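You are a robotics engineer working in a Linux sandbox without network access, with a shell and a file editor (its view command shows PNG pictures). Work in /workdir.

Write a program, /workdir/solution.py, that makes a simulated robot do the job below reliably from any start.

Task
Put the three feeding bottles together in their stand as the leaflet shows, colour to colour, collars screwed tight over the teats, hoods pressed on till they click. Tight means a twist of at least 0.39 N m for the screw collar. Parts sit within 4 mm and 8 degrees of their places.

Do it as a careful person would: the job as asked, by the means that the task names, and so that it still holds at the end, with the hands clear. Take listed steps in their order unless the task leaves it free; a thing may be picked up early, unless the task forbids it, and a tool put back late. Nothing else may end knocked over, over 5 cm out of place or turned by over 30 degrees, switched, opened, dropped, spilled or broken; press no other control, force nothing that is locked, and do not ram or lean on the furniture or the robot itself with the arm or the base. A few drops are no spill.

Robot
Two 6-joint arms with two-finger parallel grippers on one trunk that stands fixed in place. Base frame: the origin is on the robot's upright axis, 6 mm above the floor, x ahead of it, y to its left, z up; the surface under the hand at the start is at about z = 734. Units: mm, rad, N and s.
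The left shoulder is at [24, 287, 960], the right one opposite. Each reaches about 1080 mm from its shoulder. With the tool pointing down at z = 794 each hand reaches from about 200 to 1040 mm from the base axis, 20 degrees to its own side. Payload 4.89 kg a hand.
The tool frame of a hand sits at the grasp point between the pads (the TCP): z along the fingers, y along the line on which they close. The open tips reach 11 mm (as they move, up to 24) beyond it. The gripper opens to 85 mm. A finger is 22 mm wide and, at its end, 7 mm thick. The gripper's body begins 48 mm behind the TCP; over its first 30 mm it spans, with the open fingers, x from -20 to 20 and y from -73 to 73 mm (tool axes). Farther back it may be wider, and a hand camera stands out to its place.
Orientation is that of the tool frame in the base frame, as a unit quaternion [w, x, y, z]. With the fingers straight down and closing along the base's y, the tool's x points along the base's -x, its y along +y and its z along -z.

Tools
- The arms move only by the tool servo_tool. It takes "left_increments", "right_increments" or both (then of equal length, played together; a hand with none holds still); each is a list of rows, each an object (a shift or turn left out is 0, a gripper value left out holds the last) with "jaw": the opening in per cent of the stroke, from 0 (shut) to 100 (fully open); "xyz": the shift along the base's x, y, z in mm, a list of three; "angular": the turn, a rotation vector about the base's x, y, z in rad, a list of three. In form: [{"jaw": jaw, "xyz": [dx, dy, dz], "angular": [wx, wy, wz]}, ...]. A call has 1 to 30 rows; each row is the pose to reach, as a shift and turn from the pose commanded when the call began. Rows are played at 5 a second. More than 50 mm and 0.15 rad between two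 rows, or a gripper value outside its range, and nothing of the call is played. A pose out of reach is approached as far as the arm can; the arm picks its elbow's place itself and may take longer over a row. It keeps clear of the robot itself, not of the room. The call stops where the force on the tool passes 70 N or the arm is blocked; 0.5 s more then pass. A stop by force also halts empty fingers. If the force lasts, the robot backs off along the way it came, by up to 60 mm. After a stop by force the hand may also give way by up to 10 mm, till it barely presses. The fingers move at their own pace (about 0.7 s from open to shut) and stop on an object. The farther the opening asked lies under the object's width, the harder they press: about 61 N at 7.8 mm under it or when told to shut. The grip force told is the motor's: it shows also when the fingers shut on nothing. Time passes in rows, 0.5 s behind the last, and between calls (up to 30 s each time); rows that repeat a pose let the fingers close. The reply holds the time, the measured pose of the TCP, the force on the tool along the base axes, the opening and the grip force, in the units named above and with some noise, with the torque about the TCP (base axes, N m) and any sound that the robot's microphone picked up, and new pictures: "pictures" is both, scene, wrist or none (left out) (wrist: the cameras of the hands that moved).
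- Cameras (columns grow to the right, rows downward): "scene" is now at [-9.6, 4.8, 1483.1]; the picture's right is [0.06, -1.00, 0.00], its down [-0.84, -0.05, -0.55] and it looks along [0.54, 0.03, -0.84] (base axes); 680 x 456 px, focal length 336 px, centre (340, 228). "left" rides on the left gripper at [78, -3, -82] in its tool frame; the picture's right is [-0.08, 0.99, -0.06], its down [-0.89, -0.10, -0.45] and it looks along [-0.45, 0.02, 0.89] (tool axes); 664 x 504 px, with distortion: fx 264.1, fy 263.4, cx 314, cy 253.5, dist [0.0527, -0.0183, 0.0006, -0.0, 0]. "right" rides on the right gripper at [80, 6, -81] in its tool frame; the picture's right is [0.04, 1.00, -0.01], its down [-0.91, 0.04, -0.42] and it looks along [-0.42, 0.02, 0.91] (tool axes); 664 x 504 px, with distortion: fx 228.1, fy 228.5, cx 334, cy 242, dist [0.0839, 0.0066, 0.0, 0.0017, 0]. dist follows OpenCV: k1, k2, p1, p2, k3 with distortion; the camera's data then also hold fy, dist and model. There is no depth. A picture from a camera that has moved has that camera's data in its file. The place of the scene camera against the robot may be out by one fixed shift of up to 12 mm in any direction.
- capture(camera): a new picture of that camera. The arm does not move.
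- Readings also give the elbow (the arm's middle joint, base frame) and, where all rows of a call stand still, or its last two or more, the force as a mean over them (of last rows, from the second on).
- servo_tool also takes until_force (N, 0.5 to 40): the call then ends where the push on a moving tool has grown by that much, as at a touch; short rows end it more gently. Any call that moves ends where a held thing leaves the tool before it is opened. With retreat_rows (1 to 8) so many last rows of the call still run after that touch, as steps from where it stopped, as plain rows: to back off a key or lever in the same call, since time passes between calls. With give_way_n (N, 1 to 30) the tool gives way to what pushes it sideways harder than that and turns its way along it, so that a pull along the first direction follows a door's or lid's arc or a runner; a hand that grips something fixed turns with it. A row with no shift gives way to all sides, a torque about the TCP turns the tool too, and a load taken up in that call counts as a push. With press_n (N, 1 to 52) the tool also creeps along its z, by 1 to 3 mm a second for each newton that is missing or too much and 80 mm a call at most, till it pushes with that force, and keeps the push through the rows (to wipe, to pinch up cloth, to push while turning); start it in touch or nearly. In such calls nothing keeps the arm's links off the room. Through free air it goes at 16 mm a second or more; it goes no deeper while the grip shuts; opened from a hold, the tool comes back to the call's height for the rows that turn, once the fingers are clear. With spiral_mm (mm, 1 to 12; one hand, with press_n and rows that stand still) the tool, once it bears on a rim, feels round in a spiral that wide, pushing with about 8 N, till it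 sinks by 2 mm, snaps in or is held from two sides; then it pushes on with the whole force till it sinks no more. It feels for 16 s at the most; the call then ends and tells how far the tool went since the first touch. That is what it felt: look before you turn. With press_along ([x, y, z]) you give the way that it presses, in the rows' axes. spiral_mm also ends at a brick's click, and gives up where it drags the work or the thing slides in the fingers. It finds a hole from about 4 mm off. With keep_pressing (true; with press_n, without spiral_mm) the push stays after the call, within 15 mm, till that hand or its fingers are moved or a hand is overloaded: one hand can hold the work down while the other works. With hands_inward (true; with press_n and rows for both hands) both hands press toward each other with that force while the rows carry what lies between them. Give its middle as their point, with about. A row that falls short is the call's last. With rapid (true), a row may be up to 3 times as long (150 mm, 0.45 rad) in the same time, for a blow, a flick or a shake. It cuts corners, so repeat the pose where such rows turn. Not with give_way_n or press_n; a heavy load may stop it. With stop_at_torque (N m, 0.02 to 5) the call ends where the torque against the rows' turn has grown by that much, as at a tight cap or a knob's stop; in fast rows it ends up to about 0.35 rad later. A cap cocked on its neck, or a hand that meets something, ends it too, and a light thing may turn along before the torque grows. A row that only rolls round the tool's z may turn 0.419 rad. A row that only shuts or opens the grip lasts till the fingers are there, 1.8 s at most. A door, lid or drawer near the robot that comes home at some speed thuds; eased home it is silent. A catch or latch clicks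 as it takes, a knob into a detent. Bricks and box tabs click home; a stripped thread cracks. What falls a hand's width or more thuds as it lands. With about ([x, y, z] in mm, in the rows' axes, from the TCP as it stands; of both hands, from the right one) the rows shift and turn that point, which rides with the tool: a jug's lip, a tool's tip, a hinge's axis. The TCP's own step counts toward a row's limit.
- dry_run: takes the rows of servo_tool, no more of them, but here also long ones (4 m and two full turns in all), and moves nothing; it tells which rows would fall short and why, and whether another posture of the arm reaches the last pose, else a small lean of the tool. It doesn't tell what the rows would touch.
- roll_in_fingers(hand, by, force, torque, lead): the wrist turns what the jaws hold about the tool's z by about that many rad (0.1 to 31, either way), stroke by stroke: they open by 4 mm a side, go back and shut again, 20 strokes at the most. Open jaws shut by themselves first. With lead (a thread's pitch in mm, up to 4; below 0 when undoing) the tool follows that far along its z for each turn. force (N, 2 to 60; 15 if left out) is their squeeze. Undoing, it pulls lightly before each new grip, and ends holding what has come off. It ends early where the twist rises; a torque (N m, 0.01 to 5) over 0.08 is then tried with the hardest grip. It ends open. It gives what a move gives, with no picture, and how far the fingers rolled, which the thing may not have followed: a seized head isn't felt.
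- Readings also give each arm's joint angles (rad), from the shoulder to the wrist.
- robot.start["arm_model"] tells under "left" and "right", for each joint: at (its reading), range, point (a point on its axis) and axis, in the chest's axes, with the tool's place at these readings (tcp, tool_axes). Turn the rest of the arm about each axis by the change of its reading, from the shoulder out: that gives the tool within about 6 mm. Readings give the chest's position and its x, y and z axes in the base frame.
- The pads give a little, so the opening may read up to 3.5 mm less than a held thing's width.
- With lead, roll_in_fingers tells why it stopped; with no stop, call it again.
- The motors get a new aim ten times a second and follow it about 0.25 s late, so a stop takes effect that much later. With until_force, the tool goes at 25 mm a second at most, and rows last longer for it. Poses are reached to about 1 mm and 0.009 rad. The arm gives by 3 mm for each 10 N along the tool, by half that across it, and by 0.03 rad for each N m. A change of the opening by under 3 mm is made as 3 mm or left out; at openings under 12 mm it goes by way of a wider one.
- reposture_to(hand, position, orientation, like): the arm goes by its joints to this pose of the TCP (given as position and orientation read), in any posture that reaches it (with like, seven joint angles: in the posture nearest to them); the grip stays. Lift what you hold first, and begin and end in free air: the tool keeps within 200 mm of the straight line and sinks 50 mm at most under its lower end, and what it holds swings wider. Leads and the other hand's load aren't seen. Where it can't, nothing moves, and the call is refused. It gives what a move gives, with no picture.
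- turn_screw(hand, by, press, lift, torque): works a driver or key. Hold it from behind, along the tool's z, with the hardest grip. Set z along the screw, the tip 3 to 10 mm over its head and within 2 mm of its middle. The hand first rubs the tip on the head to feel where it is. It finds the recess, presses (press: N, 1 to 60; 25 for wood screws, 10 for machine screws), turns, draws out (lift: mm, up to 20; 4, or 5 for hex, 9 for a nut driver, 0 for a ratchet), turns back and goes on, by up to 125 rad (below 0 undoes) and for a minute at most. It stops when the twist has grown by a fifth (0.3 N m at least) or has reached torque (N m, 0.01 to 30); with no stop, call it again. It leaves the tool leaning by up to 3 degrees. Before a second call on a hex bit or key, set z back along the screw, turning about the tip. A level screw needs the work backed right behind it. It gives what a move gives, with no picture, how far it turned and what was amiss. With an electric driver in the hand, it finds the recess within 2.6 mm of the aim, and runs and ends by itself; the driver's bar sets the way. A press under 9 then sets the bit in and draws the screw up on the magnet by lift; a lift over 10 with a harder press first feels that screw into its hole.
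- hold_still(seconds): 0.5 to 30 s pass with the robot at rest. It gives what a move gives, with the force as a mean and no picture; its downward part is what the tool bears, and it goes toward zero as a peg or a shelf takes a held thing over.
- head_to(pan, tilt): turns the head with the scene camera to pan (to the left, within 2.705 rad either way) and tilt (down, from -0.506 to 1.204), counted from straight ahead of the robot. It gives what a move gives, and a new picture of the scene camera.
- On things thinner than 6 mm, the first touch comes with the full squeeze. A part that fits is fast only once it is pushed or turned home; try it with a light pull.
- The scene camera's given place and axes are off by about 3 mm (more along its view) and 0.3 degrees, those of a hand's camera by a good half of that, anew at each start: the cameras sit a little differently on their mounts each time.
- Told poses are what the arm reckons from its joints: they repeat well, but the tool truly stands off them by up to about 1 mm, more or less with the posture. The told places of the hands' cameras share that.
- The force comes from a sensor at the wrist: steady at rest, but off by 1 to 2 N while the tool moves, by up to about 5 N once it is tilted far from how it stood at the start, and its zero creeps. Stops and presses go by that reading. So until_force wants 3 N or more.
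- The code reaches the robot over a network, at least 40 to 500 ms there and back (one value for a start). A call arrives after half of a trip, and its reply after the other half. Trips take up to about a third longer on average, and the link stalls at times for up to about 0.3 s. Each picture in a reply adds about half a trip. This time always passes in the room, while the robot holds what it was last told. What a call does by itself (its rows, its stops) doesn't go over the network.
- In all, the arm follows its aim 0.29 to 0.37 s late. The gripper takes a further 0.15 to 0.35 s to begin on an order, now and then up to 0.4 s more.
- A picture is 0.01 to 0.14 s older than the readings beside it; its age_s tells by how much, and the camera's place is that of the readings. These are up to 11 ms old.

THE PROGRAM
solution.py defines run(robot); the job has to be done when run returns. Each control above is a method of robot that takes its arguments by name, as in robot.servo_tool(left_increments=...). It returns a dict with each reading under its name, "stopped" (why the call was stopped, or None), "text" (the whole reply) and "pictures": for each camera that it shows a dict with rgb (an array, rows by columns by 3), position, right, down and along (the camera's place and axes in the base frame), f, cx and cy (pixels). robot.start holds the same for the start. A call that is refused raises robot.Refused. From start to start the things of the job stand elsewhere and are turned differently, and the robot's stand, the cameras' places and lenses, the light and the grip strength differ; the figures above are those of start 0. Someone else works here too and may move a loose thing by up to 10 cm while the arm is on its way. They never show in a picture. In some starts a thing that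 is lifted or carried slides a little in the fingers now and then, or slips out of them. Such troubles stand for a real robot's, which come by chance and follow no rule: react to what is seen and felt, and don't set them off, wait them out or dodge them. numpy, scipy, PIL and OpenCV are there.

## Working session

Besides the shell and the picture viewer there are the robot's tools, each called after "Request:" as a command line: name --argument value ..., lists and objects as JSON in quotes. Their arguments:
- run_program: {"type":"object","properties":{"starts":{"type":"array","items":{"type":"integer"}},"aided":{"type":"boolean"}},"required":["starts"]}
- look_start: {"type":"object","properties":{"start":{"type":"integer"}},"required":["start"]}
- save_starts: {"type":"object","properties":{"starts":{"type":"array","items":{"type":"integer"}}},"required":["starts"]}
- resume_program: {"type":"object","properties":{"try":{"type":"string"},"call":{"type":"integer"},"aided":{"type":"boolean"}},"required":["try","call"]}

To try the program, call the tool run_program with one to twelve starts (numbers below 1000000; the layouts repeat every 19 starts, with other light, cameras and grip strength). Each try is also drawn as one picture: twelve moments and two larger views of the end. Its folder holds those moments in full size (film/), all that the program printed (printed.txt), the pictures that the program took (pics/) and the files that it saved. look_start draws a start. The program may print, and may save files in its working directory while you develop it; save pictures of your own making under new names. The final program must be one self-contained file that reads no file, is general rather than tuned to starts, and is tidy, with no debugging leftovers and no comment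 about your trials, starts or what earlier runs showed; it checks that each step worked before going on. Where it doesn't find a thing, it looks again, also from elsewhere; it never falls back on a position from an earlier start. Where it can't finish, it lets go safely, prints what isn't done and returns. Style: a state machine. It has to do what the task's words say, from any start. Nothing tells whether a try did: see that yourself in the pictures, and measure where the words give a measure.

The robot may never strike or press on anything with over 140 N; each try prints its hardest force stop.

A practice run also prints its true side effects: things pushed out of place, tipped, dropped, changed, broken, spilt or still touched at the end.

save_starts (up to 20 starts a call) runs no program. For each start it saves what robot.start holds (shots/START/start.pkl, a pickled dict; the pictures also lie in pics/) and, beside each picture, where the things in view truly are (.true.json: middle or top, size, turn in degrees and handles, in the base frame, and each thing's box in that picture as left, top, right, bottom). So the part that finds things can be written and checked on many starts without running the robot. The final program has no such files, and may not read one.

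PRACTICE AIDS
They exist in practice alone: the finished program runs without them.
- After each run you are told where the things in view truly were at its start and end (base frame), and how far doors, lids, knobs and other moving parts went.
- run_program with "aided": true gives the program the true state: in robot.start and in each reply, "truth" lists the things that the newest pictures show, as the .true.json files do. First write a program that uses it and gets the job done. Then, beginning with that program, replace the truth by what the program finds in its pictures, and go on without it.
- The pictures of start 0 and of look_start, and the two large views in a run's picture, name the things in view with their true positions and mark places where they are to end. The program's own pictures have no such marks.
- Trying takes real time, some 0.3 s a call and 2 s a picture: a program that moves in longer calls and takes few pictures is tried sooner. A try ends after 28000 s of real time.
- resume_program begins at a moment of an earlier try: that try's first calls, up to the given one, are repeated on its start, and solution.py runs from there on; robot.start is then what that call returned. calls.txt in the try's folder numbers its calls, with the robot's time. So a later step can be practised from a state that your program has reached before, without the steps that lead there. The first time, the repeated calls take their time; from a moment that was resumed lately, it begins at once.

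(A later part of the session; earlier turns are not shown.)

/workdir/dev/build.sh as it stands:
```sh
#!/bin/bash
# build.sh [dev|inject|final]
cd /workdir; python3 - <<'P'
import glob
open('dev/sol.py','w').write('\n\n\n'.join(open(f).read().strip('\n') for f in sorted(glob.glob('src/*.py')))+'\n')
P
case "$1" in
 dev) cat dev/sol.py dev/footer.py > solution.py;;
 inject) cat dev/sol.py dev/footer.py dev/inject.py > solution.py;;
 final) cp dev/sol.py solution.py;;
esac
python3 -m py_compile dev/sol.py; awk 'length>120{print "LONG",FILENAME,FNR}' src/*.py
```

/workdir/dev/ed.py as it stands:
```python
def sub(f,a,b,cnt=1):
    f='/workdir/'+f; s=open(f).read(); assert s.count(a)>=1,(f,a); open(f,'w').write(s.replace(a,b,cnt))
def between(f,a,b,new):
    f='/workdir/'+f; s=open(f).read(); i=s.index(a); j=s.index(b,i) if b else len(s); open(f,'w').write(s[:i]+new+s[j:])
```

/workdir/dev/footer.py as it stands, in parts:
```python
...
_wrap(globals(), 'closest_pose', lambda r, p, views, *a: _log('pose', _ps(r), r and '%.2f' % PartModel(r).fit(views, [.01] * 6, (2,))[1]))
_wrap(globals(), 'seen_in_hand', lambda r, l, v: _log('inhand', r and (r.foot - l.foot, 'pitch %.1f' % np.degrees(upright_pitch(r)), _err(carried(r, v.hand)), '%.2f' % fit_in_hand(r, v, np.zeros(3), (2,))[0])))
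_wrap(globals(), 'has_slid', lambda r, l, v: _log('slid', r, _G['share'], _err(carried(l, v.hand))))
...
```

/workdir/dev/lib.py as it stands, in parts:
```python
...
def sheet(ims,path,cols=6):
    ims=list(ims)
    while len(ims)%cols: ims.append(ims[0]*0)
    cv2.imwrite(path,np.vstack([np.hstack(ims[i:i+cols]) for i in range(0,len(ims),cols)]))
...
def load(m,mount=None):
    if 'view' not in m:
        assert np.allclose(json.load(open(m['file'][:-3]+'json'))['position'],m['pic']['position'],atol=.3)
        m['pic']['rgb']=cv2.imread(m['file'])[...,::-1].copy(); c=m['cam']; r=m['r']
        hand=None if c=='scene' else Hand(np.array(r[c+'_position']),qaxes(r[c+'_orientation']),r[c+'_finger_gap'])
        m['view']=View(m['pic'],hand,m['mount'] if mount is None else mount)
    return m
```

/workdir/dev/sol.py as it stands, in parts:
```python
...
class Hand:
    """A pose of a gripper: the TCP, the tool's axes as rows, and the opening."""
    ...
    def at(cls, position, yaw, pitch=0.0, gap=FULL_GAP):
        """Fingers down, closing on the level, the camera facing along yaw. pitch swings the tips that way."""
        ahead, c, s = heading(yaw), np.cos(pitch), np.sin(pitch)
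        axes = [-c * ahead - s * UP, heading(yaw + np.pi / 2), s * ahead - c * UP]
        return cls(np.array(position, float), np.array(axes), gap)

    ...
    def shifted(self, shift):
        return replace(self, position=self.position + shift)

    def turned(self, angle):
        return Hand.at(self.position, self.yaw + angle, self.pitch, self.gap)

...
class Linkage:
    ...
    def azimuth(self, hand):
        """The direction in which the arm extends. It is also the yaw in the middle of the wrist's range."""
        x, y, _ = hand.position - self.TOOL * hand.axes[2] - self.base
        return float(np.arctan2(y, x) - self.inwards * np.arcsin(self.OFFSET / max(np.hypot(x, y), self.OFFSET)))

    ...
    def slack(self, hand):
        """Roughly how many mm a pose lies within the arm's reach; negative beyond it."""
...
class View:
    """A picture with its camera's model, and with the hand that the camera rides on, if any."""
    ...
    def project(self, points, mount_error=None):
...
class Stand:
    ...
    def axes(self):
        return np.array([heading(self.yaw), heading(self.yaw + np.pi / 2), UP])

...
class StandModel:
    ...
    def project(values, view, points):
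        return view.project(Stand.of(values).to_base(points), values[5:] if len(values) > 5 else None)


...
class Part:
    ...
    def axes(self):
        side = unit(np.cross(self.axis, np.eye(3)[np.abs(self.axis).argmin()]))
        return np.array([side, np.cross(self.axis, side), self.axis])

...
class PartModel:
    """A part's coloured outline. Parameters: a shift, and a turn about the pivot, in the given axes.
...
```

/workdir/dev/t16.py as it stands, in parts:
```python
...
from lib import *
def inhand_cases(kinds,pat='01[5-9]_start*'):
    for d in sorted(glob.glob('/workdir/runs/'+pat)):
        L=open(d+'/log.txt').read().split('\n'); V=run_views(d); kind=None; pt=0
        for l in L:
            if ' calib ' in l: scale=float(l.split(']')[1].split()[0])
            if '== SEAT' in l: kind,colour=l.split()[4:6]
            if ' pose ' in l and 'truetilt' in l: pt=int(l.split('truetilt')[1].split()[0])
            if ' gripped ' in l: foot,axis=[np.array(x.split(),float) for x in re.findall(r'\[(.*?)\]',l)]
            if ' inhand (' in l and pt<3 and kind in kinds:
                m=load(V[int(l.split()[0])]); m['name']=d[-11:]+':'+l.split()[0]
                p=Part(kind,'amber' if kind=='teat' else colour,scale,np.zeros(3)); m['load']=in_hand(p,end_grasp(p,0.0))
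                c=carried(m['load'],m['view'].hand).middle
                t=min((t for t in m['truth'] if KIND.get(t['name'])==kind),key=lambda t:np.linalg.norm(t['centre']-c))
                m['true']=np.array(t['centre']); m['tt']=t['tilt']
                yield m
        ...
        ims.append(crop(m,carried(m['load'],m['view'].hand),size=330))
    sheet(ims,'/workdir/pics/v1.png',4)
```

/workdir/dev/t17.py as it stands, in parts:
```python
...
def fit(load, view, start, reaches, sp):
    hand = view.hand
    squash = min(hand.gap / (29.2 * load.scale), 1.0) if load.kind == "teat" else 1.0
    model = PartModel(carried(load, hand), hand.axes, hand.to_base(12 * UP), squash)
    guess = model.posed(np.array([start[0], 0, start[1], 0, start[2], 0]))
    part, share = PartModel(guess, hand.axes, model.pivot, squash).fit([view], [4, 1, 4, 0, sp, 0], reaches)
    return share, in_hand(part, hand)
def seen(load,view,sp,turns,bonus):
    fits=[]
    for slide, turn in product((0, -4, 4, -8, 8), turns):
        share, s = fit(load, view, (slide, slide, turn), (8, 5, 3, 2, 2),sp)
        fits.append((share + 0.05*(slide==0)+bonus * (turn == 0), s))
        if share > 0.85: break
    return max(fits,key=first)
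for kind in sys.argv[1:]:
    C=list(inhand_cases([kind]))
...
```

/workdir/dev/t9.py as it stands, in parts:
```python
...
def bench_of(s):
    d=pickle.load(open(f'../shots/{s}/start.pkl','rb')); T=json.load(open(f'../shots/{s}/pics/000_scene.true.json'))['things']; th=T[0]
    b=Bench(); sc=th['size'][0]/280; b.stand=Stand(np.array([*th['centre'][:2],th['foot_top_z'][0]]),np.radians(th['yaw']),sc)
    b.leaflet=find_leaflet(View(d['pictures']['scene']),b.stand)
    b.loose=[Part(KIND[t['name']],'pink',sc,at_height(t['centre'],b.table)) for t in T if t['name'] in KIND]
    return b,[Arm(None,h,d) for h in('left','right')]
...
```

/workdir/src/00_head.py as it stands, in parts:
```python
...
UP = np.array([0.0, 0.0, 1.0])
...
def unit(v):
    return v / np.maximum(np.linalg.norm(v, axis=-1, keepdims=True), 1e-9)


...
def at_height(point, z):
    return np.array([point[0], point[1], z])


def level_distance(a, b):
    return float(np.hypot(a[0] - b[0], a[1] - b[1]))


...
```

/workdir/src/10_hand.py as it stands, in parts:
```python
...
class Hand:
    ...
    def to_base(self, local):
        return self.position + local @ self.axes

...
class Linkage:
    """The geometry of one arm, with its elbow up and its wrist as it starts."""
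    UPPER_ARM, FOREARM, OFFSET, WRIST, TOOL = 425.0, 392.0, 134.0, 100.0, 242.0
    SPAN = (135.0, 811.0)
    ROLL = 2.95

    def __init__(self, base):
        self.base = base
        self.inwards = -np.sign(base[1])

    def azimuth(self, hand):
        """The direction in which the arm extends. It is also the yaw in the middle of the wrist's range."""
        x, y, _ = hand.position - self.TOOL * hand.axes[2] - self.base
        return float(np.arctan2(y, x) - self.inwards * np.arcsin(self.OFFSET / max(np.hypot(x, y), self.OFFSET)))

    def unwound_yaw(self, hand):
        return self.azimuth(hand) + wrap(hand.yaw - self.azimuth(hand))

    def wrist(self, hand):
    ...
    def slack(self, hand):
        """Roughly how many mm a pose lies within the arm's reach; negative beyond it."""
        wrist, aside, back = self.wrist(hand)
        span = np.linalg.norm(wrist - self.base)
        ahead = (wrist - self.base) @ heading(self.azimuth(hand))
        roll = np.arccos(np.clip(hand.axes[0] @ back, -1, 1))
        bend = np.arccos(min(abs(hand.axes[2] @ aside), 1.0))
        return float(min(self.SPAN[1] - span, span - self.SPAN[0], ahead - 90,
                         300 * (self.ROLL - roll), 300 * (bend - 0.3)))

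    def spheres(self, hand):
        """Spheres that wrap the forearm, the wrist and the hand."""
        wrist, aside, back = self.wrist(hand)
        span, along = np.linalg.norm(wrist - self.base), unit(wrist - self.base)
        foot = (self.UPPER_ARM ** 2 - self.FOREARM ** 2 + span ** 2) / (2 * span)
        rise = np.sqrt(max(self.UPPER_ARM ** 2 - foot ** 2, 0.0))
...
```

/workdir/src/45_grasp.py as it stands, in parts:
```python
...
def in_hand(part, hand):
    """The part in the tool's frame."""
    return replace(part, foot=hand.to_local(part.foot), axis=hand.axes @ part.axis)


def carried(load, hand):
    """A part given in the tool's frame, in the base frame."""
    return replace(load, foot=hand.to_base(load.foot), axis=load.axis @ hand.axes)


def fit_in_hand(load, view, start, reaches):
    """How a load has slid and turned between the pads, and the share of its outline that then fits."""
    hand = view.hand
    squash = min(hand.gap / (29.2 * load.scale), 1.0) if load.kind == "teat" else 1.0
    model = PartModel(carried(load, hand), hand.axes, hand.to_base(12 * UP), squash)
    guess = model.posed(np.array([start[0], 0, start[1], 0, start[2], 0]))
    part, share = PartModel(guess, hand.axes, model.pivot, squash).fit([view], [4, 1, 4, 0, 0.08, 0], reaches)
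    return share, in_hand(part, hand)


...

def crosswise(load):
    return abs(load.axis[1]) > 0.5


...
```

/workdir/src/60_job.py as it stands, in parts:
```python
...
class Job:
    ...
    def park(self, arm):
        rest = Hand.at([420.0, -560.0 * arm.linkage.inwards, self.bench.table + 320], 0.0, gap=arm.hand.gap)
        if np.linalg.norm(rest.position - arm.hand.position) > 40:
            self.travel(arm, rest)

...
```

```bash
cd /workdir && python3 - <<'P'
import sys; sys.path.insert(0,'dev')
from ed import *
sub('dev/t16.py',"def inhand_cases(kinds,pat='01[5-9]_start*'):","def inhand_cases(kinds,pat='01[5-9]_start*',tag=' inhand ('):")
sub('dev/t16.py',"if ' inhand (' in l","if tag in l")
sub('dev/t17.py',"for kind in sys.argv[1:]:","for kind in sys.argv[1:] if __name__=='__main__' else []:")
P
cat > dev/t18.py <<'P'
from t17 import *
for kind in sys.argv[1:]:
    A=list(inhand_cases([kind])); B=list(inhand_cases([kind],tag=' slid '))
    for sp,turns in((0.08,(0,-.17,.17)),(0.0,(0,))):
        R=[];N=[]
        for b in B:
            n,k=b['name'].split(':'); a=[a for a in A if a['name'].split(':')[0]==n and 0<int(k)-int(a['name'].split(':')[1])<6]
            if not a: continue
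            sh0,s=seen(a[-1]['load'],a[-1]['view'],sp,turns,0); sh,t=fit(s,b['view'],np.zeros(3),(6,3,2),sp)
            R.append([sh0,sh,*(t.foot-s.foot)]); N.append(b['name'])
        R=np.array(R); print(kind,sp,len(R),'\n mean',R.mean(0),'\n sd  ',R.std(0),'\n min ',R.min(0),'\n max ',R.max(0), [N[i] for i in np.argsort(R[:,1])[:3]])
P
cd dev && python3 t18.py hood teat collar
```

```text
hood 0.08 31 
 mean [ 0.8   0.56  0.58  0.03 -0.15] 
 sd   [0.07 0.07 0.47 0.27 0.52] 
 min  [ 0.65  0.39 -0.33 -0.63 -1.32] 
 max  [0.95 0.7  1.52 0.6  1.04] ['/015_start0:465', '/015_start8:423', '/015_start8:463']
hood 0.0 31 
 mean [ 0.74  0.53  0.58 -0.01 -0.23] 
 sd   [0.09 0.08 0.6  0.28 0.82] 
 min  [ 0.5   0.36 -0.6  -0.71 -2.82] 
 max  [0.87 0.64 1.94 0.71 1.27] ['/015_start0:485', '/015_start8:423', '/015_start0:465']
teat 0.08 36 
 mean [ 0.95  0.92 -0.38 -0.01  0.39] 
 sd   [0.07 0.08 0.47 0.19 0.44] 
 min  [ 0.78  0.67 -1.58 -0.38 -0.52] 
 max  [1.05 1.   0.82 0.37 1.57] ['/016_start3:316', '/015_start0:148', '/015_start0:129']
teat 0.0 36 
 mean [ 0.93  0.91 -0.18 -0.02  0.03] 
 sd   [0.09 0.06 0.47 0.2  0.86] 
 min  [ 0.67  0.8  -1.31 -0.4  -4.56] 
 max  [1.05 1.   0.81 0.38 0.88] ['/016_start1:365', '/015_start0:148', '/015_start2:375']
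collar 0.08 35 
 mean [ 0.92  0.77  0.05 -0.02 -0.02] 
 sd   [0.06 0.06 0.44 0.24 0.52] 
 min  [ 0.8   0.63 -0.79 -0.81 -1.85] 
 max  [1.01 0.89 1.76 0.37 0.78] ['/017_start9:272', '015_start16:236', '/015_start0:185']
collar 0.0 35 
 mean [ 0.91  0.76 -0.13 -0.01  0.17] 
 sd   [0.08 0.07 0.37 0.25 0.6 ] 
 min  [ 0.77  0.62 -0.89 -0.86 -2.36] 
 max  [1.02 0.9  1.04 0.39 1.08] ['/017_start9:272', '/015_start8:211', '015_start16:218']
```

```bash
cd /workdir && grep -H " pose " runs/01[5-9]_start*/log.txt | grep -v None | sed 's/\[[^]]*\]//g' | awk '{k=$5; t=$7; tt=$10; sh=$11; n[k]++; if (tt<3) {u[k]++; if (!(k in mn)|| sh<mn[k]) mn[k]=sh}; if ((t-tt)>2||(tt-t)>2) print} END{for(k in n) print k,n[k],u[k],mn[k]}'; grep -H " locate " runs/01[5-9]_start*/log.txt | sed 's/\[[^]]*\]//g' | awk '{print $NF, $1, $5}' | sort -n | head -8; grep -H "[0-9] stand " runs/01[5-9]_start*/log.txt | awk '{print $NF, $1}' | sort -n | head -5
```

```text
runs/015_start15/log.txt:1068 t3093    . l 7    F  Tz -0.07 g 13.2 1.9 j7 -0.152 stopped in row 4 (left hand): the held thing left the tool; the commanded pose is now the measured one
runs/015_start2/log.txt:91 t199 pose green bottle  tilt 91.4 ERR  truetilt 89 0.94
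runs/015_start2/log.txt:96 t211 pose green bottle  tilt 91.4 ERR  truetilt 89 0.81
runs/016_start1/log.txt:220 t484 pose amber teat  tilt 81.9 ERR  truetilt 84 0.83
runs/016_start1/log.txt:225 t496 pose amber teat  tilt 81.9 ERR  truetilt 84 0.86
runs/016_start1/log.txt:327 t709    . l 2    F  Tz -0.02 g 21.6 0.4 j7 -0.101 stopped in row 2 (left hand): the held thing left the tool; the commanded pose is now the measured one
runs/016_start1/log.txt:860 t1946 pose pink hood  tilt 166.6 ERR  truetilt 29 0.67
runs/016_start1/log.txt:865 t1956 pose pink hood  tilt 15.9 ERR  truetilt 29 0.51
runs/016_start3/log.txt:605 t1416 pose green hood  tilt 169.4 ERR  truetilt 22 0.77
runs/016_start3/log.txt:610 t1428 pose green hood  tilt 14.6 ERR  truetilt 22 0.71
runs/016_start5/log.txt:150 t353 pose blue bottle  tilt 87.7 ERR  truetilt 90 0.88
runs/016_start5/log.txt:155 t365 pose blue bottle  tilt 87.7 ERR  truetilt 90 0.71
runs/016_start5/log.txt:442 t992 pose blue collar  tilt 3.2 ERR  truetilt 0 0.86
runs/017_start6/log.txt:234 t602    . l 2    F  Tz -0.02 g 24.1 0.1 j7 -0.037 stopped in row 2 (left hand): the held thing left the tool; the commanded pose is now the measured one
runs/017_start6/log.txt:797 t1874 pose blue hood  tilt 2.8 ERR  truetilt 0 0.83
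runs/017_start6/log.txt:878 t2064 pose green hood  tilt 14.9 ERR  truetilt 23 0.75
runs/017_start6/log.txt:883 t2076 pose green hood  tilt 14.9 ERR  truetilt 23 0.69
17 1 1 g
27 21 21 g
7 2 1 16.7
teat 68 50 0.92
12 1 1 g
21 7 7 g
1 5  
hood 53 41 0.79
14 2 2 g
2 2  
24 3 3 g
bottle 121 85 0.43
collar 56 48 0.77
0.66 runs/016_start5/log.txt:776 collar
0.66 runs/016_start5/log.txt:825 collar
0.67 runs/015_start15/log.txt:176 teat
0.67 runs/015_start2/log.txt:485 collar
0.69 runs/015_start8/log.txt:361 collar
0.71 runs/015_start8/log.txt:407 collar
0.72 runs/015_start11/log.txt:428 collar
0.73 runs/015_start2/log.txt:550 collar
0.63 runs/015_start2/log.txt:675
0.63 runs/016_start5/log.txt:925
0.64 runs/016_start1/log.txt:918
0.64 runs/017_start12/log.txt:634
0.64 runs/017_start12/log.txt:674
```

```bash
cd /workdir && for f in runs/01[3-9]_start*/log.txt; do grep -B2 "left the tool" $f | grep -A2 -v INJECT >/dev/null; python3 - $f <<'P'
import sys
L=open(sys.argv[1]).read().split('\n')
for i,l in enumerate(L):
    if 'left the tool' in l and 'INJECT' not in L[i-1]:
        st=[x for x in L[:i] if '==' in x][-1]; po=[x for x in L[:i] if ' pose ' in x and '   . ' not in x][-1]
        print(sys.argv[1][5:-8],st,'|',po[:70]); print('    ',[x for x in L[:i] if '   . ' in x][-1][:130]); print('    ',l[:130])
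        kind=po.split()[4]
        print('    ',[x[:80] for x in L[i:i+90] if ' found ' in x and kind in x][:3])
P
done
```

```text
015_start11 137 t273 == PICK teat pink right | 141 t280 pose amber teat [ 588.4 -343.2  764.6] tilt 0.0 ERR [-0.6 -0.
     144 t286    . r 1 jaw  [ 588.4 -343.5  775.8] F [ 0.2 -0.2  0.7] Tz -0.01 g 30.8 0.2 j7 -0.112
     145 t289    . r 1 jaw  [ 588.3 -343.5  776.3] F [ 0.2 -0.2  0.9] Tz -0.02 g 22.8 29.6 j7 -0.112 stopped in row 1 (right hand): the
     ['168 t330 found amber teat [ 587.5 -344.2  764.6] tilt 0.0 ERR [-1.5 -1.2 -0.4] t']
015_start15 1067 t3091 == SEAT bottle blue left | 1063 t3084 pose blue bottle [543.6  74.3 778.6] tilt 0.0 ERR [-0.4 -0.
     1067 t3091    . l 2   [543.8  74.2 853.6] F [ 0.6 -0.2 -0.5] Tz -0.07 g 37.5 30.0 j7 -0.126
     1068 t3093    . l 7   [485.6  14.3 901.4] F [ 0.6 -0.3 -0.4] Tz -0.07 g 13.2 1.9 j7 -0.152 stopped in row 4 (left hand): the held 
     ['1090 t3134 found blue bottle [588.2 117.4 760.1] tilt 90.0 ERR [ 0.2 -1.6  1.1] ']
015_start15 1517 t4420 == SEAT bottle blue left | 1513 t4412 pose blue bottle [546.9  71.1 778.6] tilt 0.0 ERR [-0.1  0.
     1517 t4420    . l 2   [546.2  70.8 853.9] F [ 0.8 -0.5 -0.8] Tz -0.09 g 37.2 28.9 j7 -0.124
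     1518 t4421    . l 7   [474.   -3.4 912.6] F [ 1.  -0.2 -0.7] Tz -0.07 g 0.0 16.7 j7 -0.155 stopped in row 5 (left hand): the held 
     ['1541 t4464 found blue bottle [477.9   5.8 760.1] tilt 90.0 ERR [-1.1 -1.2  1.1] ']
015_start16 95 t206 == PICK teat pink left | 100 t214 pose amber teat [ 441.9 -202.9  760.3] tilt 0.0 ERR [ 0.9  0.
     103 t221    . l 1 jaw  [ 442.3 -202.8  771.2] F [ 0.6  0.3 -0.2] Tz 0.02 g 31.6 0.0 j7 0.045
     104 t223    . l 1 jaw  [ 442.3 -202.7  770.6] F [ 0.3  0.7 -0.1] Tz 0.01 g 25.9 12.8 j7 0.045 stopped in row 1 (left hand): the he
     ['127 t266 found amber teat [ 441.6 -204.6  760.3] tilt 0.0 ERR [ 0.6 -1.6 -0.7] t', '127 t266 found amber teat [434.  366.3 760.3] tilt 0.0 ERR [ 0.  -0.7 -0.7] true', '127 t266 found amber teat [ 650.2 -220.7  760.3] tilt 0.0 ERR [ 0.2 -1.7 -0.7] t']
015_start2 216 t434 == PICK teat pink left | 221 t440 pose amber teat [ 647.  -109.9  757. ] tilt 0.0 ERR [ 0.   0.
     223 t445    . l 12  {'until_force': 6.0} [ 646.5 -109.9  767.2] F [ 0.5 -0.2  0.3] Tz 0.01 g 51.6 0.0 j7 0.038
     224 t447    . l 1 jaw  [ 646.4 -109.4  768.1] F [0.4 0.3 1.8] Tz 0.01 g 31.2 0.3 j7 0.038 stopped in row 1 (left hand): the held t
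     ['246 t495 found amber teat [627.3 183.  757. ] tilt 0.0 ERR [-0.7  0.  -1. ] true']
016_start1 318 t693 == PICK teat pink left | 322 t699 pose amber teat [569.2  44.4 769.3] tilt 0.0 ERR [-0.8 -0.6 -
     326 t708    . l 1 jaw  [569.2  44.5 779. ] F [0.8 0.1 1.5] Tz 0.0 g 21.1 14.7 j7 -0.101
     327 t709    . l 2   [568.8  44.7 803.7] F [-0.2 -0.3 -0.1] Tz -0.02 g 21.6 0.4 j7 -0.101 stopped in row 2 (left hand): the held th
     ['349 t748 found amber teat [330.2 362.  769.3] tilt 0.0 ERR [-0.8  0.  -0.7] true', '349 t748 found amber teat [568.8  44.2 769.3] tilt 0.0 ERR [-1.2 -1.8 -0.7] true']
017_start6 224 t584 == PICK teat blue left | 229 t592 pose amber teat [569.3  -1.6 755.5] tilt 0.0 ERR [ 0.3  0.4 -
     233 t600    . l 1 jaw  [569.5  -1.7 766.4] F [-0.3 -0.4  3.5] Tz -0.01 g 21.5 6.8 j7 -0.037
     234 t602    . l 2   [569.6  -1.5 792. ] F [-0.6 -1.  -0.5] Tz -0.02 g 24.1 0.1 j7 -0.037 stopped in row 2 (left hand): the held th
     ['256 t647 found amber teat [372.   46.4 755.5] tilt 0.0 ERR [ 0.   0.4 -0.5] true', '256 t647 found amber teat [ 384.  -349.1  755.5] tilt 0.0 ERR [-0.   1.9 -0.5] t', '256 t647 found amber teat [570.1   0.2 755.5] tilt 0.0 ERR [ 0.1  1.2 -0.5] true']
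```

```bash
cd /workdir && cat > dev/t19.py <<'P'
import glob,re,sys
for f in sorted(glob.glob('/workdir/runs/'+sys.argv[1]+'/log.txt')):
    L=open(f).read().split('\n'); out=[]
    for i,l in enumerate(L):
        if ' calib ' in l: sc=float(l.split(']')[1].split()[0]); Z=float(l.split(']')[0].split()[-1])
        if 'pose amber teat' in l and 'tilt 0.0' in l:
            s=''
            for x in L[i+1:i+12]:
                m=re.search(r'\. [lr] (\d+) (jaw)?.*?\[ *\S+ +\S+ +(\S+?) *\] F \[ *\S+ +\S+ +(\S+?) *\].* g (\S+) (\S+)',x)
                if 'until_force' in x and not s and m: s='z%.1f '%(float(m[3])-Z-10*sc); continue
                if m and s: s+=('J' if m[2] else '')+f'{m[5]}/{m[6]}'+(f'(F{m[4]})' if m[2] else '')+('!' if 'left the' in x else '')+' '
                if 'pictures' in x: break
            out.append(s)
    print(f[14:-8],sc); [print('    ',s) for s in out]
P
python3 dev/t19.py '01[4-9]_*'
```

```text
014_start0 1.013
     z23.6 J33.7/0.1(F-0.1) J23.6/8.1(F1.) 23.6/8.1 23.6/8.3 23.6/7.9 
     z23.6 J34.0/0.0(F0.4) J22.8/8.6(F1.5) 22.8/8.6 22.8/8.2 22.8/9.2 
     z23.5 J33.2/0.2(F0.4) J23.1/7.3(F1.5) 23.1/7.7 23.1/7.6 23.1/7.7 
014_start7 1.058
     z23.1 J35.2/0.1(F-0.5) J24.0/8.0(F0.3) 24.0/8.3 24.0/8.1 24.0/8.4 
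     z23.0 J35.2/0.0(F0.) J24.0/8.1(F0.6) 24.0/7.4 24.0/7.4 24.0/7.9 
     z23.1 J35.6/0.0(F-0.1) J24.4/7.6(F-0.1) 24.4/7.4 24.4/7.7 24.4/7.1 
015_start0 1.013
     z23.4 J33.7/0.1(F0.5) J23.6/8.7(F1.5) 23.6/8.2 23.6/8.3 23.6/7.4 
     z23.3 J34.0/0.0(F0.3) J22.8/8.9(F1.7) 22.8/9.4 22.8/8.7 22.8/8.1 
     z23.2 J33.2/0.2(F0.5) J23.1/7.3(F1.2) 23.1/7.7 23.1/7.9 23.1/7.8 
015_start11 0.921
     z23.3 J30.5/0.1(F-0.1) J21.5/12.8(F1.4) 21.5/12.3 21.5/12.3 21.5/12.2 
     z22.7 J30.0/0.0(F0.3) J21.5/13.9(F1.5) 21.5/13.5 21.5/12.7 21.5/13.6 
     z23.3 J30.8/0.2(F0.7) J22.8/29.6(F0.9)! J37.5/0.5(F0.3) 37.2/0.1 37.2/0.1 37.2/0.0 
     z22.2 J30.5/0.1(F0.1) J21.5/12.7(F2.4) 21.5/12.7 21.5/13.0 21.5/12.6 
015_start15 0.926
     z23.9 J30.9/0.1(F0.6) J22.8/9.2(F3.2) 22.8/9.4 22.8/8.9 22.8/9.4 
015_start16 0.963
     z23.5 J31.6/0.0(F-0.2) J25.9/12.8(F-0.1)! J40.5/0.0(F-0.1) 40.5/0.1 40.5/0.0 40.5/0.1 
     z23.0 J31.6/0.1(F-0.8) J21.6/4.7(F0.1) 21.6/4.9 21.6/4.6 21.6/4.9 
     z22.5 J32.1/0.0(F-0.7) J21.6/4.8(F2.2) 21.6/4.7 21.6/4.4 21.6/4.5 
     z22.8 J32.1/0.0(F-0.3) J21.3/5.1(F-0.2) 21.3/5.7 21.3/5.2 21.3/4.6 
015_start2 0.939
     z23.1 J31.2/0.0(F0.) J21.6/14.0(F1.9) 21.6/14.0 21.6/13.6 21.6/13.8 
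     z22.6 J31.2/0.3(F1.8)! 31.2/0.0 63.6/0.0 63.6/0.1 
     z23.3 J30.8/0.5(F-0.2) J22.0/11.6(F1.1) 22.0/11.3 22.0/12.0 22.0/11.4 
     z23.3 J31.6/0.0(F0.6) J21.6/13.0(F2.4) 21.6/13.2 21.6/13.5 21.6/12.0 
015_start8 0.972
     z22.3 J32.4/0.1(F0.7) J21.6/5.1(F0.8) 21.6/5.0 21.6/4.7 21.6/4.9 
     z23.1 J32.4/0.1(F0.7) J21.6/4.7(F1.) 21.6/4.9 21.6/4.9 21.6/5.2 
     z23.4 J32.0/0.0(F0.9) J22.0/4.8(F2.2) 22.0/4.7 22.0/4.4 22.0/4.4 
016_start1 1.02
     z23.5 J33.2/0.0(F-0.1) J20.4/6.2(F0.5) 20.4/5.7 20.4/5.9 20.4/5.6 
     z22.6 J34.0/0.0(F0.6) J20.4/6.8(F1.3) 20.4/7.0 20.4/6.4 20.4/6.9 
     z22.9 J33.6/0.1(F1.) J21.1/14.7(F1.5) 21.6/0.4! 21.1/0.1 21.1/0.0 
     z23.6 J33.2/0.0(F0.) J20.9/5.1(F0.7) 20.9/5.3 20.9/5.3 20.9/5.1 
     z22.6 J34.4/0.1(F-0.3) J19.6/9.6(F1.1) 19.6/8.8 85.3/0.1 
     z23.1 J34.0/0.0(F0.3) J22.0/3.9(F1.6) 21.6/4.0 21.6/3.7 21.6/3.8 
016_start3 1.048
     z23.4 J34.8/0.1(F1.4) J26.8/13.8(F2.7) 26.8/13.7 85.2/0.1 
     z23.0 J34.4/0.0(F1.7) J26.8/14.0(F4.3) 26.8/14.3 26.8/14.4 26.8/15.0 
     z23.3 J34.8/0.1(F1.4) J26.4/15.1(F1.8) 26.4/13.9 26.4/14.8 26.4/14.3 
     z23.2 J34.4/0.0(F1.7) J26.8/14.0(F3.8) 26.8/13.4 26.8/13.7 26.8/13.8 
016_start4 0.984
     z23.4 J32.4/0.4(F0.5) J21.6/5.3(F0.9) 21.6/5.8 85.2/0.1 
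     z22.8 J32.4/0.1(F0.3) J21.6/6.3(F1.5) 21.2/5.2 21.6/5.6 21.6/5.8 
     z22.9 J32.4/0.0(F0.8) J21.6/5.7(F1.7) 21.6/6.1 21.6/6.3 21.6/5.6 
     z23.9 J32.8/0.1(F0.9) J22.0/5.5(F2.1) 22.0/5.0 84.8/0.1 
016_start5 1.073
     z23.6 J35.1/0.1(F0.8) J23.7/5.3(F2.2) 23.2/5.9 23.2/5.9 23.2/4.8 
     z23.8 J35.1/0.1(F0.9) J23.7/6.0(F2.3) 23.7/5.7 23.7/5.8 23.7/5.8 
     z22.5 J35.1/0.0(F0.9) J23.2/5.2(F2.3) 23.2/5.1 23.2/5.3 23.2/5.3 
     z22.9 J35.6/0.0(F1.) J23.7/5.8(F2.7) 23.7/4.8 23.7/4.7 23.7/5.0 
017_start10 0.981
017_start12 0.982
     z23.3 J32.9/0.0(F0.4) J22.3/7.5(F3.9) 22.3/8.6 22.3/8.5 22.3/7.8 
     z22.7 J32.9/0.0(F0.7) J22.3/8.6(F1.1) 22.3/9.4 22.3/9.2 22.3/8.7 
     z23.0 J32.4/0.0(F1.) J22.3/7.1(F1.6) 22.3/7.6 22.3/7.0 22.3/7.3 
017_start6 0.964
     z22.4 J31.4/0.0(F0.7) J21.5/6.8(F3.5) 24.1/0.1! 20.0/0.1 20.0/0.0 
     z23.0 J31.8/0.1(F0.2) J21.5/6.3(F2.4) 21.5/5.2 21.5/5.0 21.5/5.4 
     z23.4 J31.8/0.1(F0.3) J21.5/6.0(F1.1) 21.5/4.3 21.5/4.9 21.5/5.1 
     z23.2 J31.8/0.0(F0.2) J21.5/5.2(F0.7) 21.5/5.1 21.5/5.5 21.5/4.7 
     z23.2 J32.6/0.2(F1.) J21.8/5.0(F1.1) 21.8/4.9 21.8/4.9 21.8/5.0 
017_start9 1.025
     z23.3 J33.7/0.0(F0.4) J23.6/7.0(F1.2) 23.6/7.5 23.6/7.5 23.6/7.2 
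     z23.4 J34.0/0.1(F0.7) J23.6/6.8(F1.7) 23.6/6.6 85.1/0.0 
     z22.8 J34.0/0.1(F0.4) J23.9/8.2(F0.9) 23.9/7.4 23.9/7.4 23.9/7.6 
```

```bash
cd /workdir && grep -c "out of reach" runs/01[5-7]_start*/log.txt | tr '\n' ' '; cat > dev/t20.py <<'P'
from t9 import *
ims=[]
for s in (0,3,6,10):
    b,arms=bench_of(s); d=pickle.load(open(f'../shots/{s}/start.pkl','rb')); v=View(d['pictures']['scene'])
    x,y=np.meshgrid(np.arange(1100,0,-3.),np.arange(900,-900,-3.),indexing='ij'); g=np.stack([x,y,x*0+b.table],-1)
    im=cv2.remap(np.ascontiguousarray(d['pictures']['scene']['rgb'][...,::-1]),np.float32(v.project(g)),None,cv2.INTER_LINEAR)
    px=lambda p:(int((900-p[1])/3),int((1100-p[0])/3))
    for X in range(100,1000,20):
        for Y in range(-760,761,20):
            ok=False
            for a in arms:
                h=Hand.at([X,Y,b.table+25],0.0); h=h.turned(a.linkage.azimuth(h)); ok|=min(a.linkage.slack(h),a.linkage.slack(h.shifted(45*UP)))>0
            if not ok: cv2.circle(im,px((X,Y)),1,(0,0,255),-1)
    if s==0: ALL=[p.foot for k in range(19) for p in bench_of(k)[0].loose]; print(np.min(ALL,0),np.max(ALL,0))
    for p in ALL: cv2.circle(im,px(p),1,(0,255,255),-1)
    for X in(200,400): cv2.putText(im,str(X),px((X,890)),0,0.4,(255,255,255))
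    ims.append(im)
sheet(ims,'/workdir/pics/v1.png',2)
P
cd dev && python3 t20.py
```

```text
runs/015_start0/log.txt:0 runs/015_start11/log.txt:0 runs/015_start15/log.txt:0 runs/015_start16/log.txt:0 runs/015_start2/log.txt:0 runs/015_start8/log.txt:0 runs/016_start1/log.txt:0 runs/016_start3/log.txt:0 runs/016_start4/log.txt:1 runs/016_start5/log.txt:3 runs/017_start10/log.txt:35 runs/017_start12/log.txt:0 runs/017_start6/log.txt:0 runs/017_start9/log.txt:0 [ 283. -559.  730.] [855. 472. 746.]
```

View /workdir/pics/v1.png

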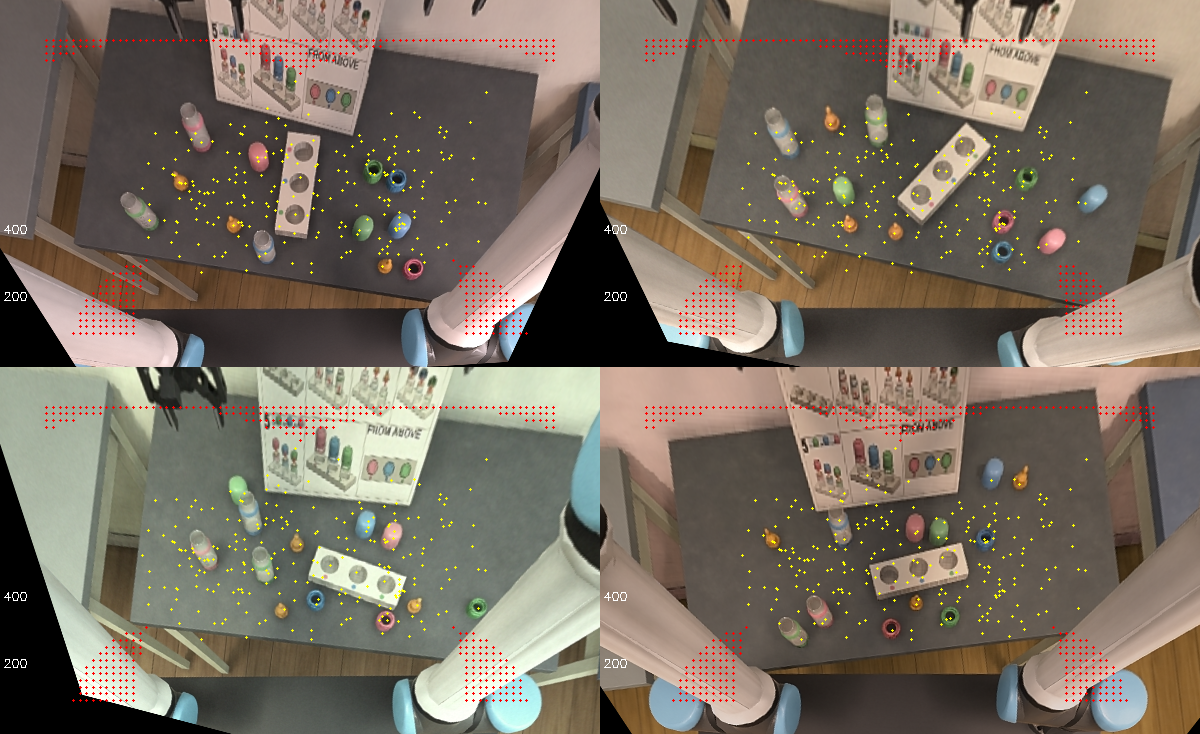

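```bash
cd /workdir && grep -h "out of reach" runs/016_start[45]/log.txt | cut -c1-260; python3 - <<'P'
import sys; sys.path.insert(0,'dev')
from ed import *
# keep-out round the other arm
sub('src/10_hand.py','''    ROLL = 2.95

    def __init__(self, base):
        self.base = base
        self.inwards = -np.sign(base[1])
''','''    ROLL = 2.95

    def __init__(self, base):
        self.base = base
        self.inwards = -np.sign(base[1])
        self.rest = base + (360.0, -140.0 * self.inwards, 0.0)
''')
sub('src/10_hand.py','''        return float(min(self.SPAN[1] - span, span - self.SPAN[0], ahead - 90,
                         300 * (self.ROLL - roll), 300 * (bend - 0.3)))
''','''        return float(min(self.SPAN[1] - span, span - self.SPAN[0], ahead - 90,
                         300 * (self.ROLL - roll), 300 * (bend - 0.3), self.room_to_other_arm(hand)))

    def room_to_other_arm(self, hand):
        """How far a hand keeps from the other arm's shoulder, and from that arm's hand at rest."""
        ends = (hand.position - np.outer([0.0, self.TOOL], hand.axes[2])) * [1, -1, 1]
        return min(min(level_distance(end, self.base) - 310, level_distance(end, self.rest) - 200) for end in ends)
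''')
sub('src/60_job.py','''Hand.at([420.0, -560.0 * arm.linkage.inwards, self.bench.table + 320], 0.0, gap=arm.hand.gap)''','''Hand.at(at_height(arm.linkage.rest, self.bench.table + 320), 0.0, gap=arm.hand.gap)''')
# in-hand fit
between('src/45_grasp.py','def fit_in_hand','def crosswise','''def fit_in_hand(load, view, slide, reaches):
    """The share of a load's outline that fits, and how it has slid between the pads, starting from a guess.

    The rounded outline of a teat or a hood doesn't tell its turn, which is therefore kept.
    """
    hand = view.hand
    squash = min(hand.gap / (29.2 * load.scale), 1.0) if load.kind == "teat" else 1.0
    turn = 0.0 if load.kind in ("teat", "hood") else 0.08
    guess = carried(replace(load, foot=load.foot + (slide, 0.0, slide)), hand)
    part, share = PartModel(guess, hand.axes, hand.to_base(12 * UP), squash).fit([view], [4, 1, 4, 0, turn, 0], reaches)
    return share, in_hand(part, hand)


def seen_in_hand(load, view):
    """The load as it now sits in the fingers, or None if the picture does not tell."""
    fits = []
    for slide in (0.0, -4.0, 4.0, -8.0, 8.0):
        share, seen = fit_in_hand(load, view, slide, (8, 5, 3, 2, 2))
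        fits.append((share + 0.05 * (slide == 0), seen))
        if share > 0.85:
            break
    share, seen = max(fits, key=first)
    return seen if share > (0.3 if load.kind == "hood" else 0.45) else None


def has_slid(load, view):
    share, seen = fit_in_hand(load, view, 0.0, (6, 3, 2))
    return share < 0.25 or abs(seen.foot[0] - load.foot[0]) > 2 or abs(seen.foot[2] - load.foot[2]) > 3.5


''')
sub('dev/footer.py','fit_in_hand(r, v, np.zeros(3), (2,))','fit_in_hand(r, v, 0.0, (2,))')
P
cat > dev/t21.py <<'P'
from t16 import *
rng=np.random.default_rng(0)
for kind in sys.argv[1:]:
    C=list(inhand_cases([kind]))[:40]; R=[]; S=[]
    for m in C:
        ref=seen_in_hand(m['load'],m['view'])
        if ref is None: print('none',m['name']); continue
        for k in range(2):
            a=rng.uniform(0,6.28); d=rng.uniform(4,10)*np.array([np.cos(a),0,np.sin(a)]); t=rng.uniform(-.06,.06)*(kind=='bottle')
            l=replace(ref,foot=ref.foot+d+[t*90,0,0],axis=unit(ref.axis-[t,0,0])); s=seen_in_hand(l,m['view'])
            R.append([99,99,99] if s is None else s.foot-ref.foot); S.append(has_slid(l,m['view']))
            if np.abs(R[-1]).max()>2 or not S[-1]: print('  ',m['name'],d,R[-1],S[-1])
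    print(kind,len(R),np.quantile(np.abs(R),[.5,.95],axis=0),np.mean(S))
P
bash dev/build.sh; cd dev; python3 t21.py hood teat & python3 t21.py collar bottle; wait
```

```text
590 t1560    . r 1 jaw  [688.4 -57.6 852.3] F [ 0.4 -0.6  0.4] Tz -0.01 g 66.0 0.0 j7 -1.189 right hand out of reach, approached as far as the arm can: row 1 (row 1: the arm can't take that pose from thi
594 t1402    . r 20   [623.2 141.5 924.2] F [0.1 2.  0.7] Tz -0.11 g 71.5 0.1 j7 -1.784 right hand out of reach, approached as far as the arm can: row 19 (row 19: the arm would meet the robot's body
595 t1403    . r 26  {'until_force': 6.0} [623.3 141.4 923.9] F [-0.1  2.2  0.7] Tz -0.11 g 71.5 0.0 j7 -1.784 right hand out of reach, approached as far as the arm can: row 1 (row 1: the arm would meet the robot's body; 
596 t1404    . r 26  {'until_force': 6.0} [623.3 141.4 924. ] F [0.1 2.2 0.8] Tz -0.12 g 71.5 0.0 j7 -1.784 right hand out of reach, approached as far as the arm can: row 1 (row 1: the arm would meet the robot's body; 
   015_start11:442 [-2.    0.    6.22] [-1.24  0.11  2.23] True
   015_start16:510 [0.63 0.   9.24] [-0.73 -0.08  0.95] False
   /016_start1:757 [ 3.01  0.   -6.19] [ 1.39 -0.43 -2.85] False
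   /016_start3:702 [-1.79  0.    7.3 ] [-0.56  0.03  0.65] False
   /016_start5:880 [ 6.46  0.   -6.09] [ 0.51 -0.04 -0.77] False
   /017_start6:824 [2.8  0.   5.68] [-0.43 -0.05  0.54] False
   /017_start6:824 [-0.69  0.   -4.47] [ 0.14  0.02 -0.2 ] False
hood 72 [[0.37 0.03 0.53]
 [1.11 0.14 1.58]] 0.9166666666666666
   /015_start0:145 [-6.82  0.    1.75] [-0.82  0.07  0.96] False
   015_start11:129 [-8.82  0.    1.06] [-1.29  0.1   1.57] False
   015_start11:181 [-5.34  0.   -7.84] [ 0.25  0.   -0.29] False
   /016_start3:313 [3.84 0.   4.44] [-1.35  0.06  2.27] True
teat 80 [[0.5  0.01 0.58]
 [1.12 0.05 1.34]] 0.9625
   /016_start1:513 [ 0.34  0.   -7.07] [ 0.19 -0.   -0.21] False
   /017_start9:269 [-4.66  0.   -5.2 ] [-0.12  0.03  0.09] False
collar 78 [[0.25 0.02 0.26]
 [0.67 0.07 0.69]] 0.9743589743589743
   015_start11:52 [-8.19  0.    4.34] [-0.74 -0.01  2.84] True
   015_start11:70 [-3.84  0.    7.89] [-0.56 -0.04  2.16] True
   015_start15:241 [-6.67  0.    3.48] [-0.62 -0.05  2.39] True
   015_start15:262 [ 5.96  0.   -4.55] [ 0.28  0.03 -1.27] False
   015_start15:323 [-3.81  0.   -1.44] [ 0.02  0.   -0.04] False
   015_start15:352 [-7.82  0.    6.15] [-0.49 -0.01  2.22] True
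   015_start15:360 [ 4.91  0.   -3.54] [ 0.24  0.01 -1.03] False
   015_start15:376 [-4.52  0.   -2.47] [ 0.04 -0.   -0.1 ] False
   015_start15:397 [0.95 0.   8.44] [-0.58 -0.03  2.37] True
   015_start15:442 [-4.15  0.    3.15] [-0.3  -0.02  1.23] False
   015_start15:450 [3.34 0.   2.26] [-0.11 -0.01  0.35] False
   015_start15:548 [ 5.82  0.   -2.47] [ 0.24  0.03 -1.02] False
bottle 80 [[0.24 0.01 1.06]
 [0.53 0.05 2.16]] 0.9125
```

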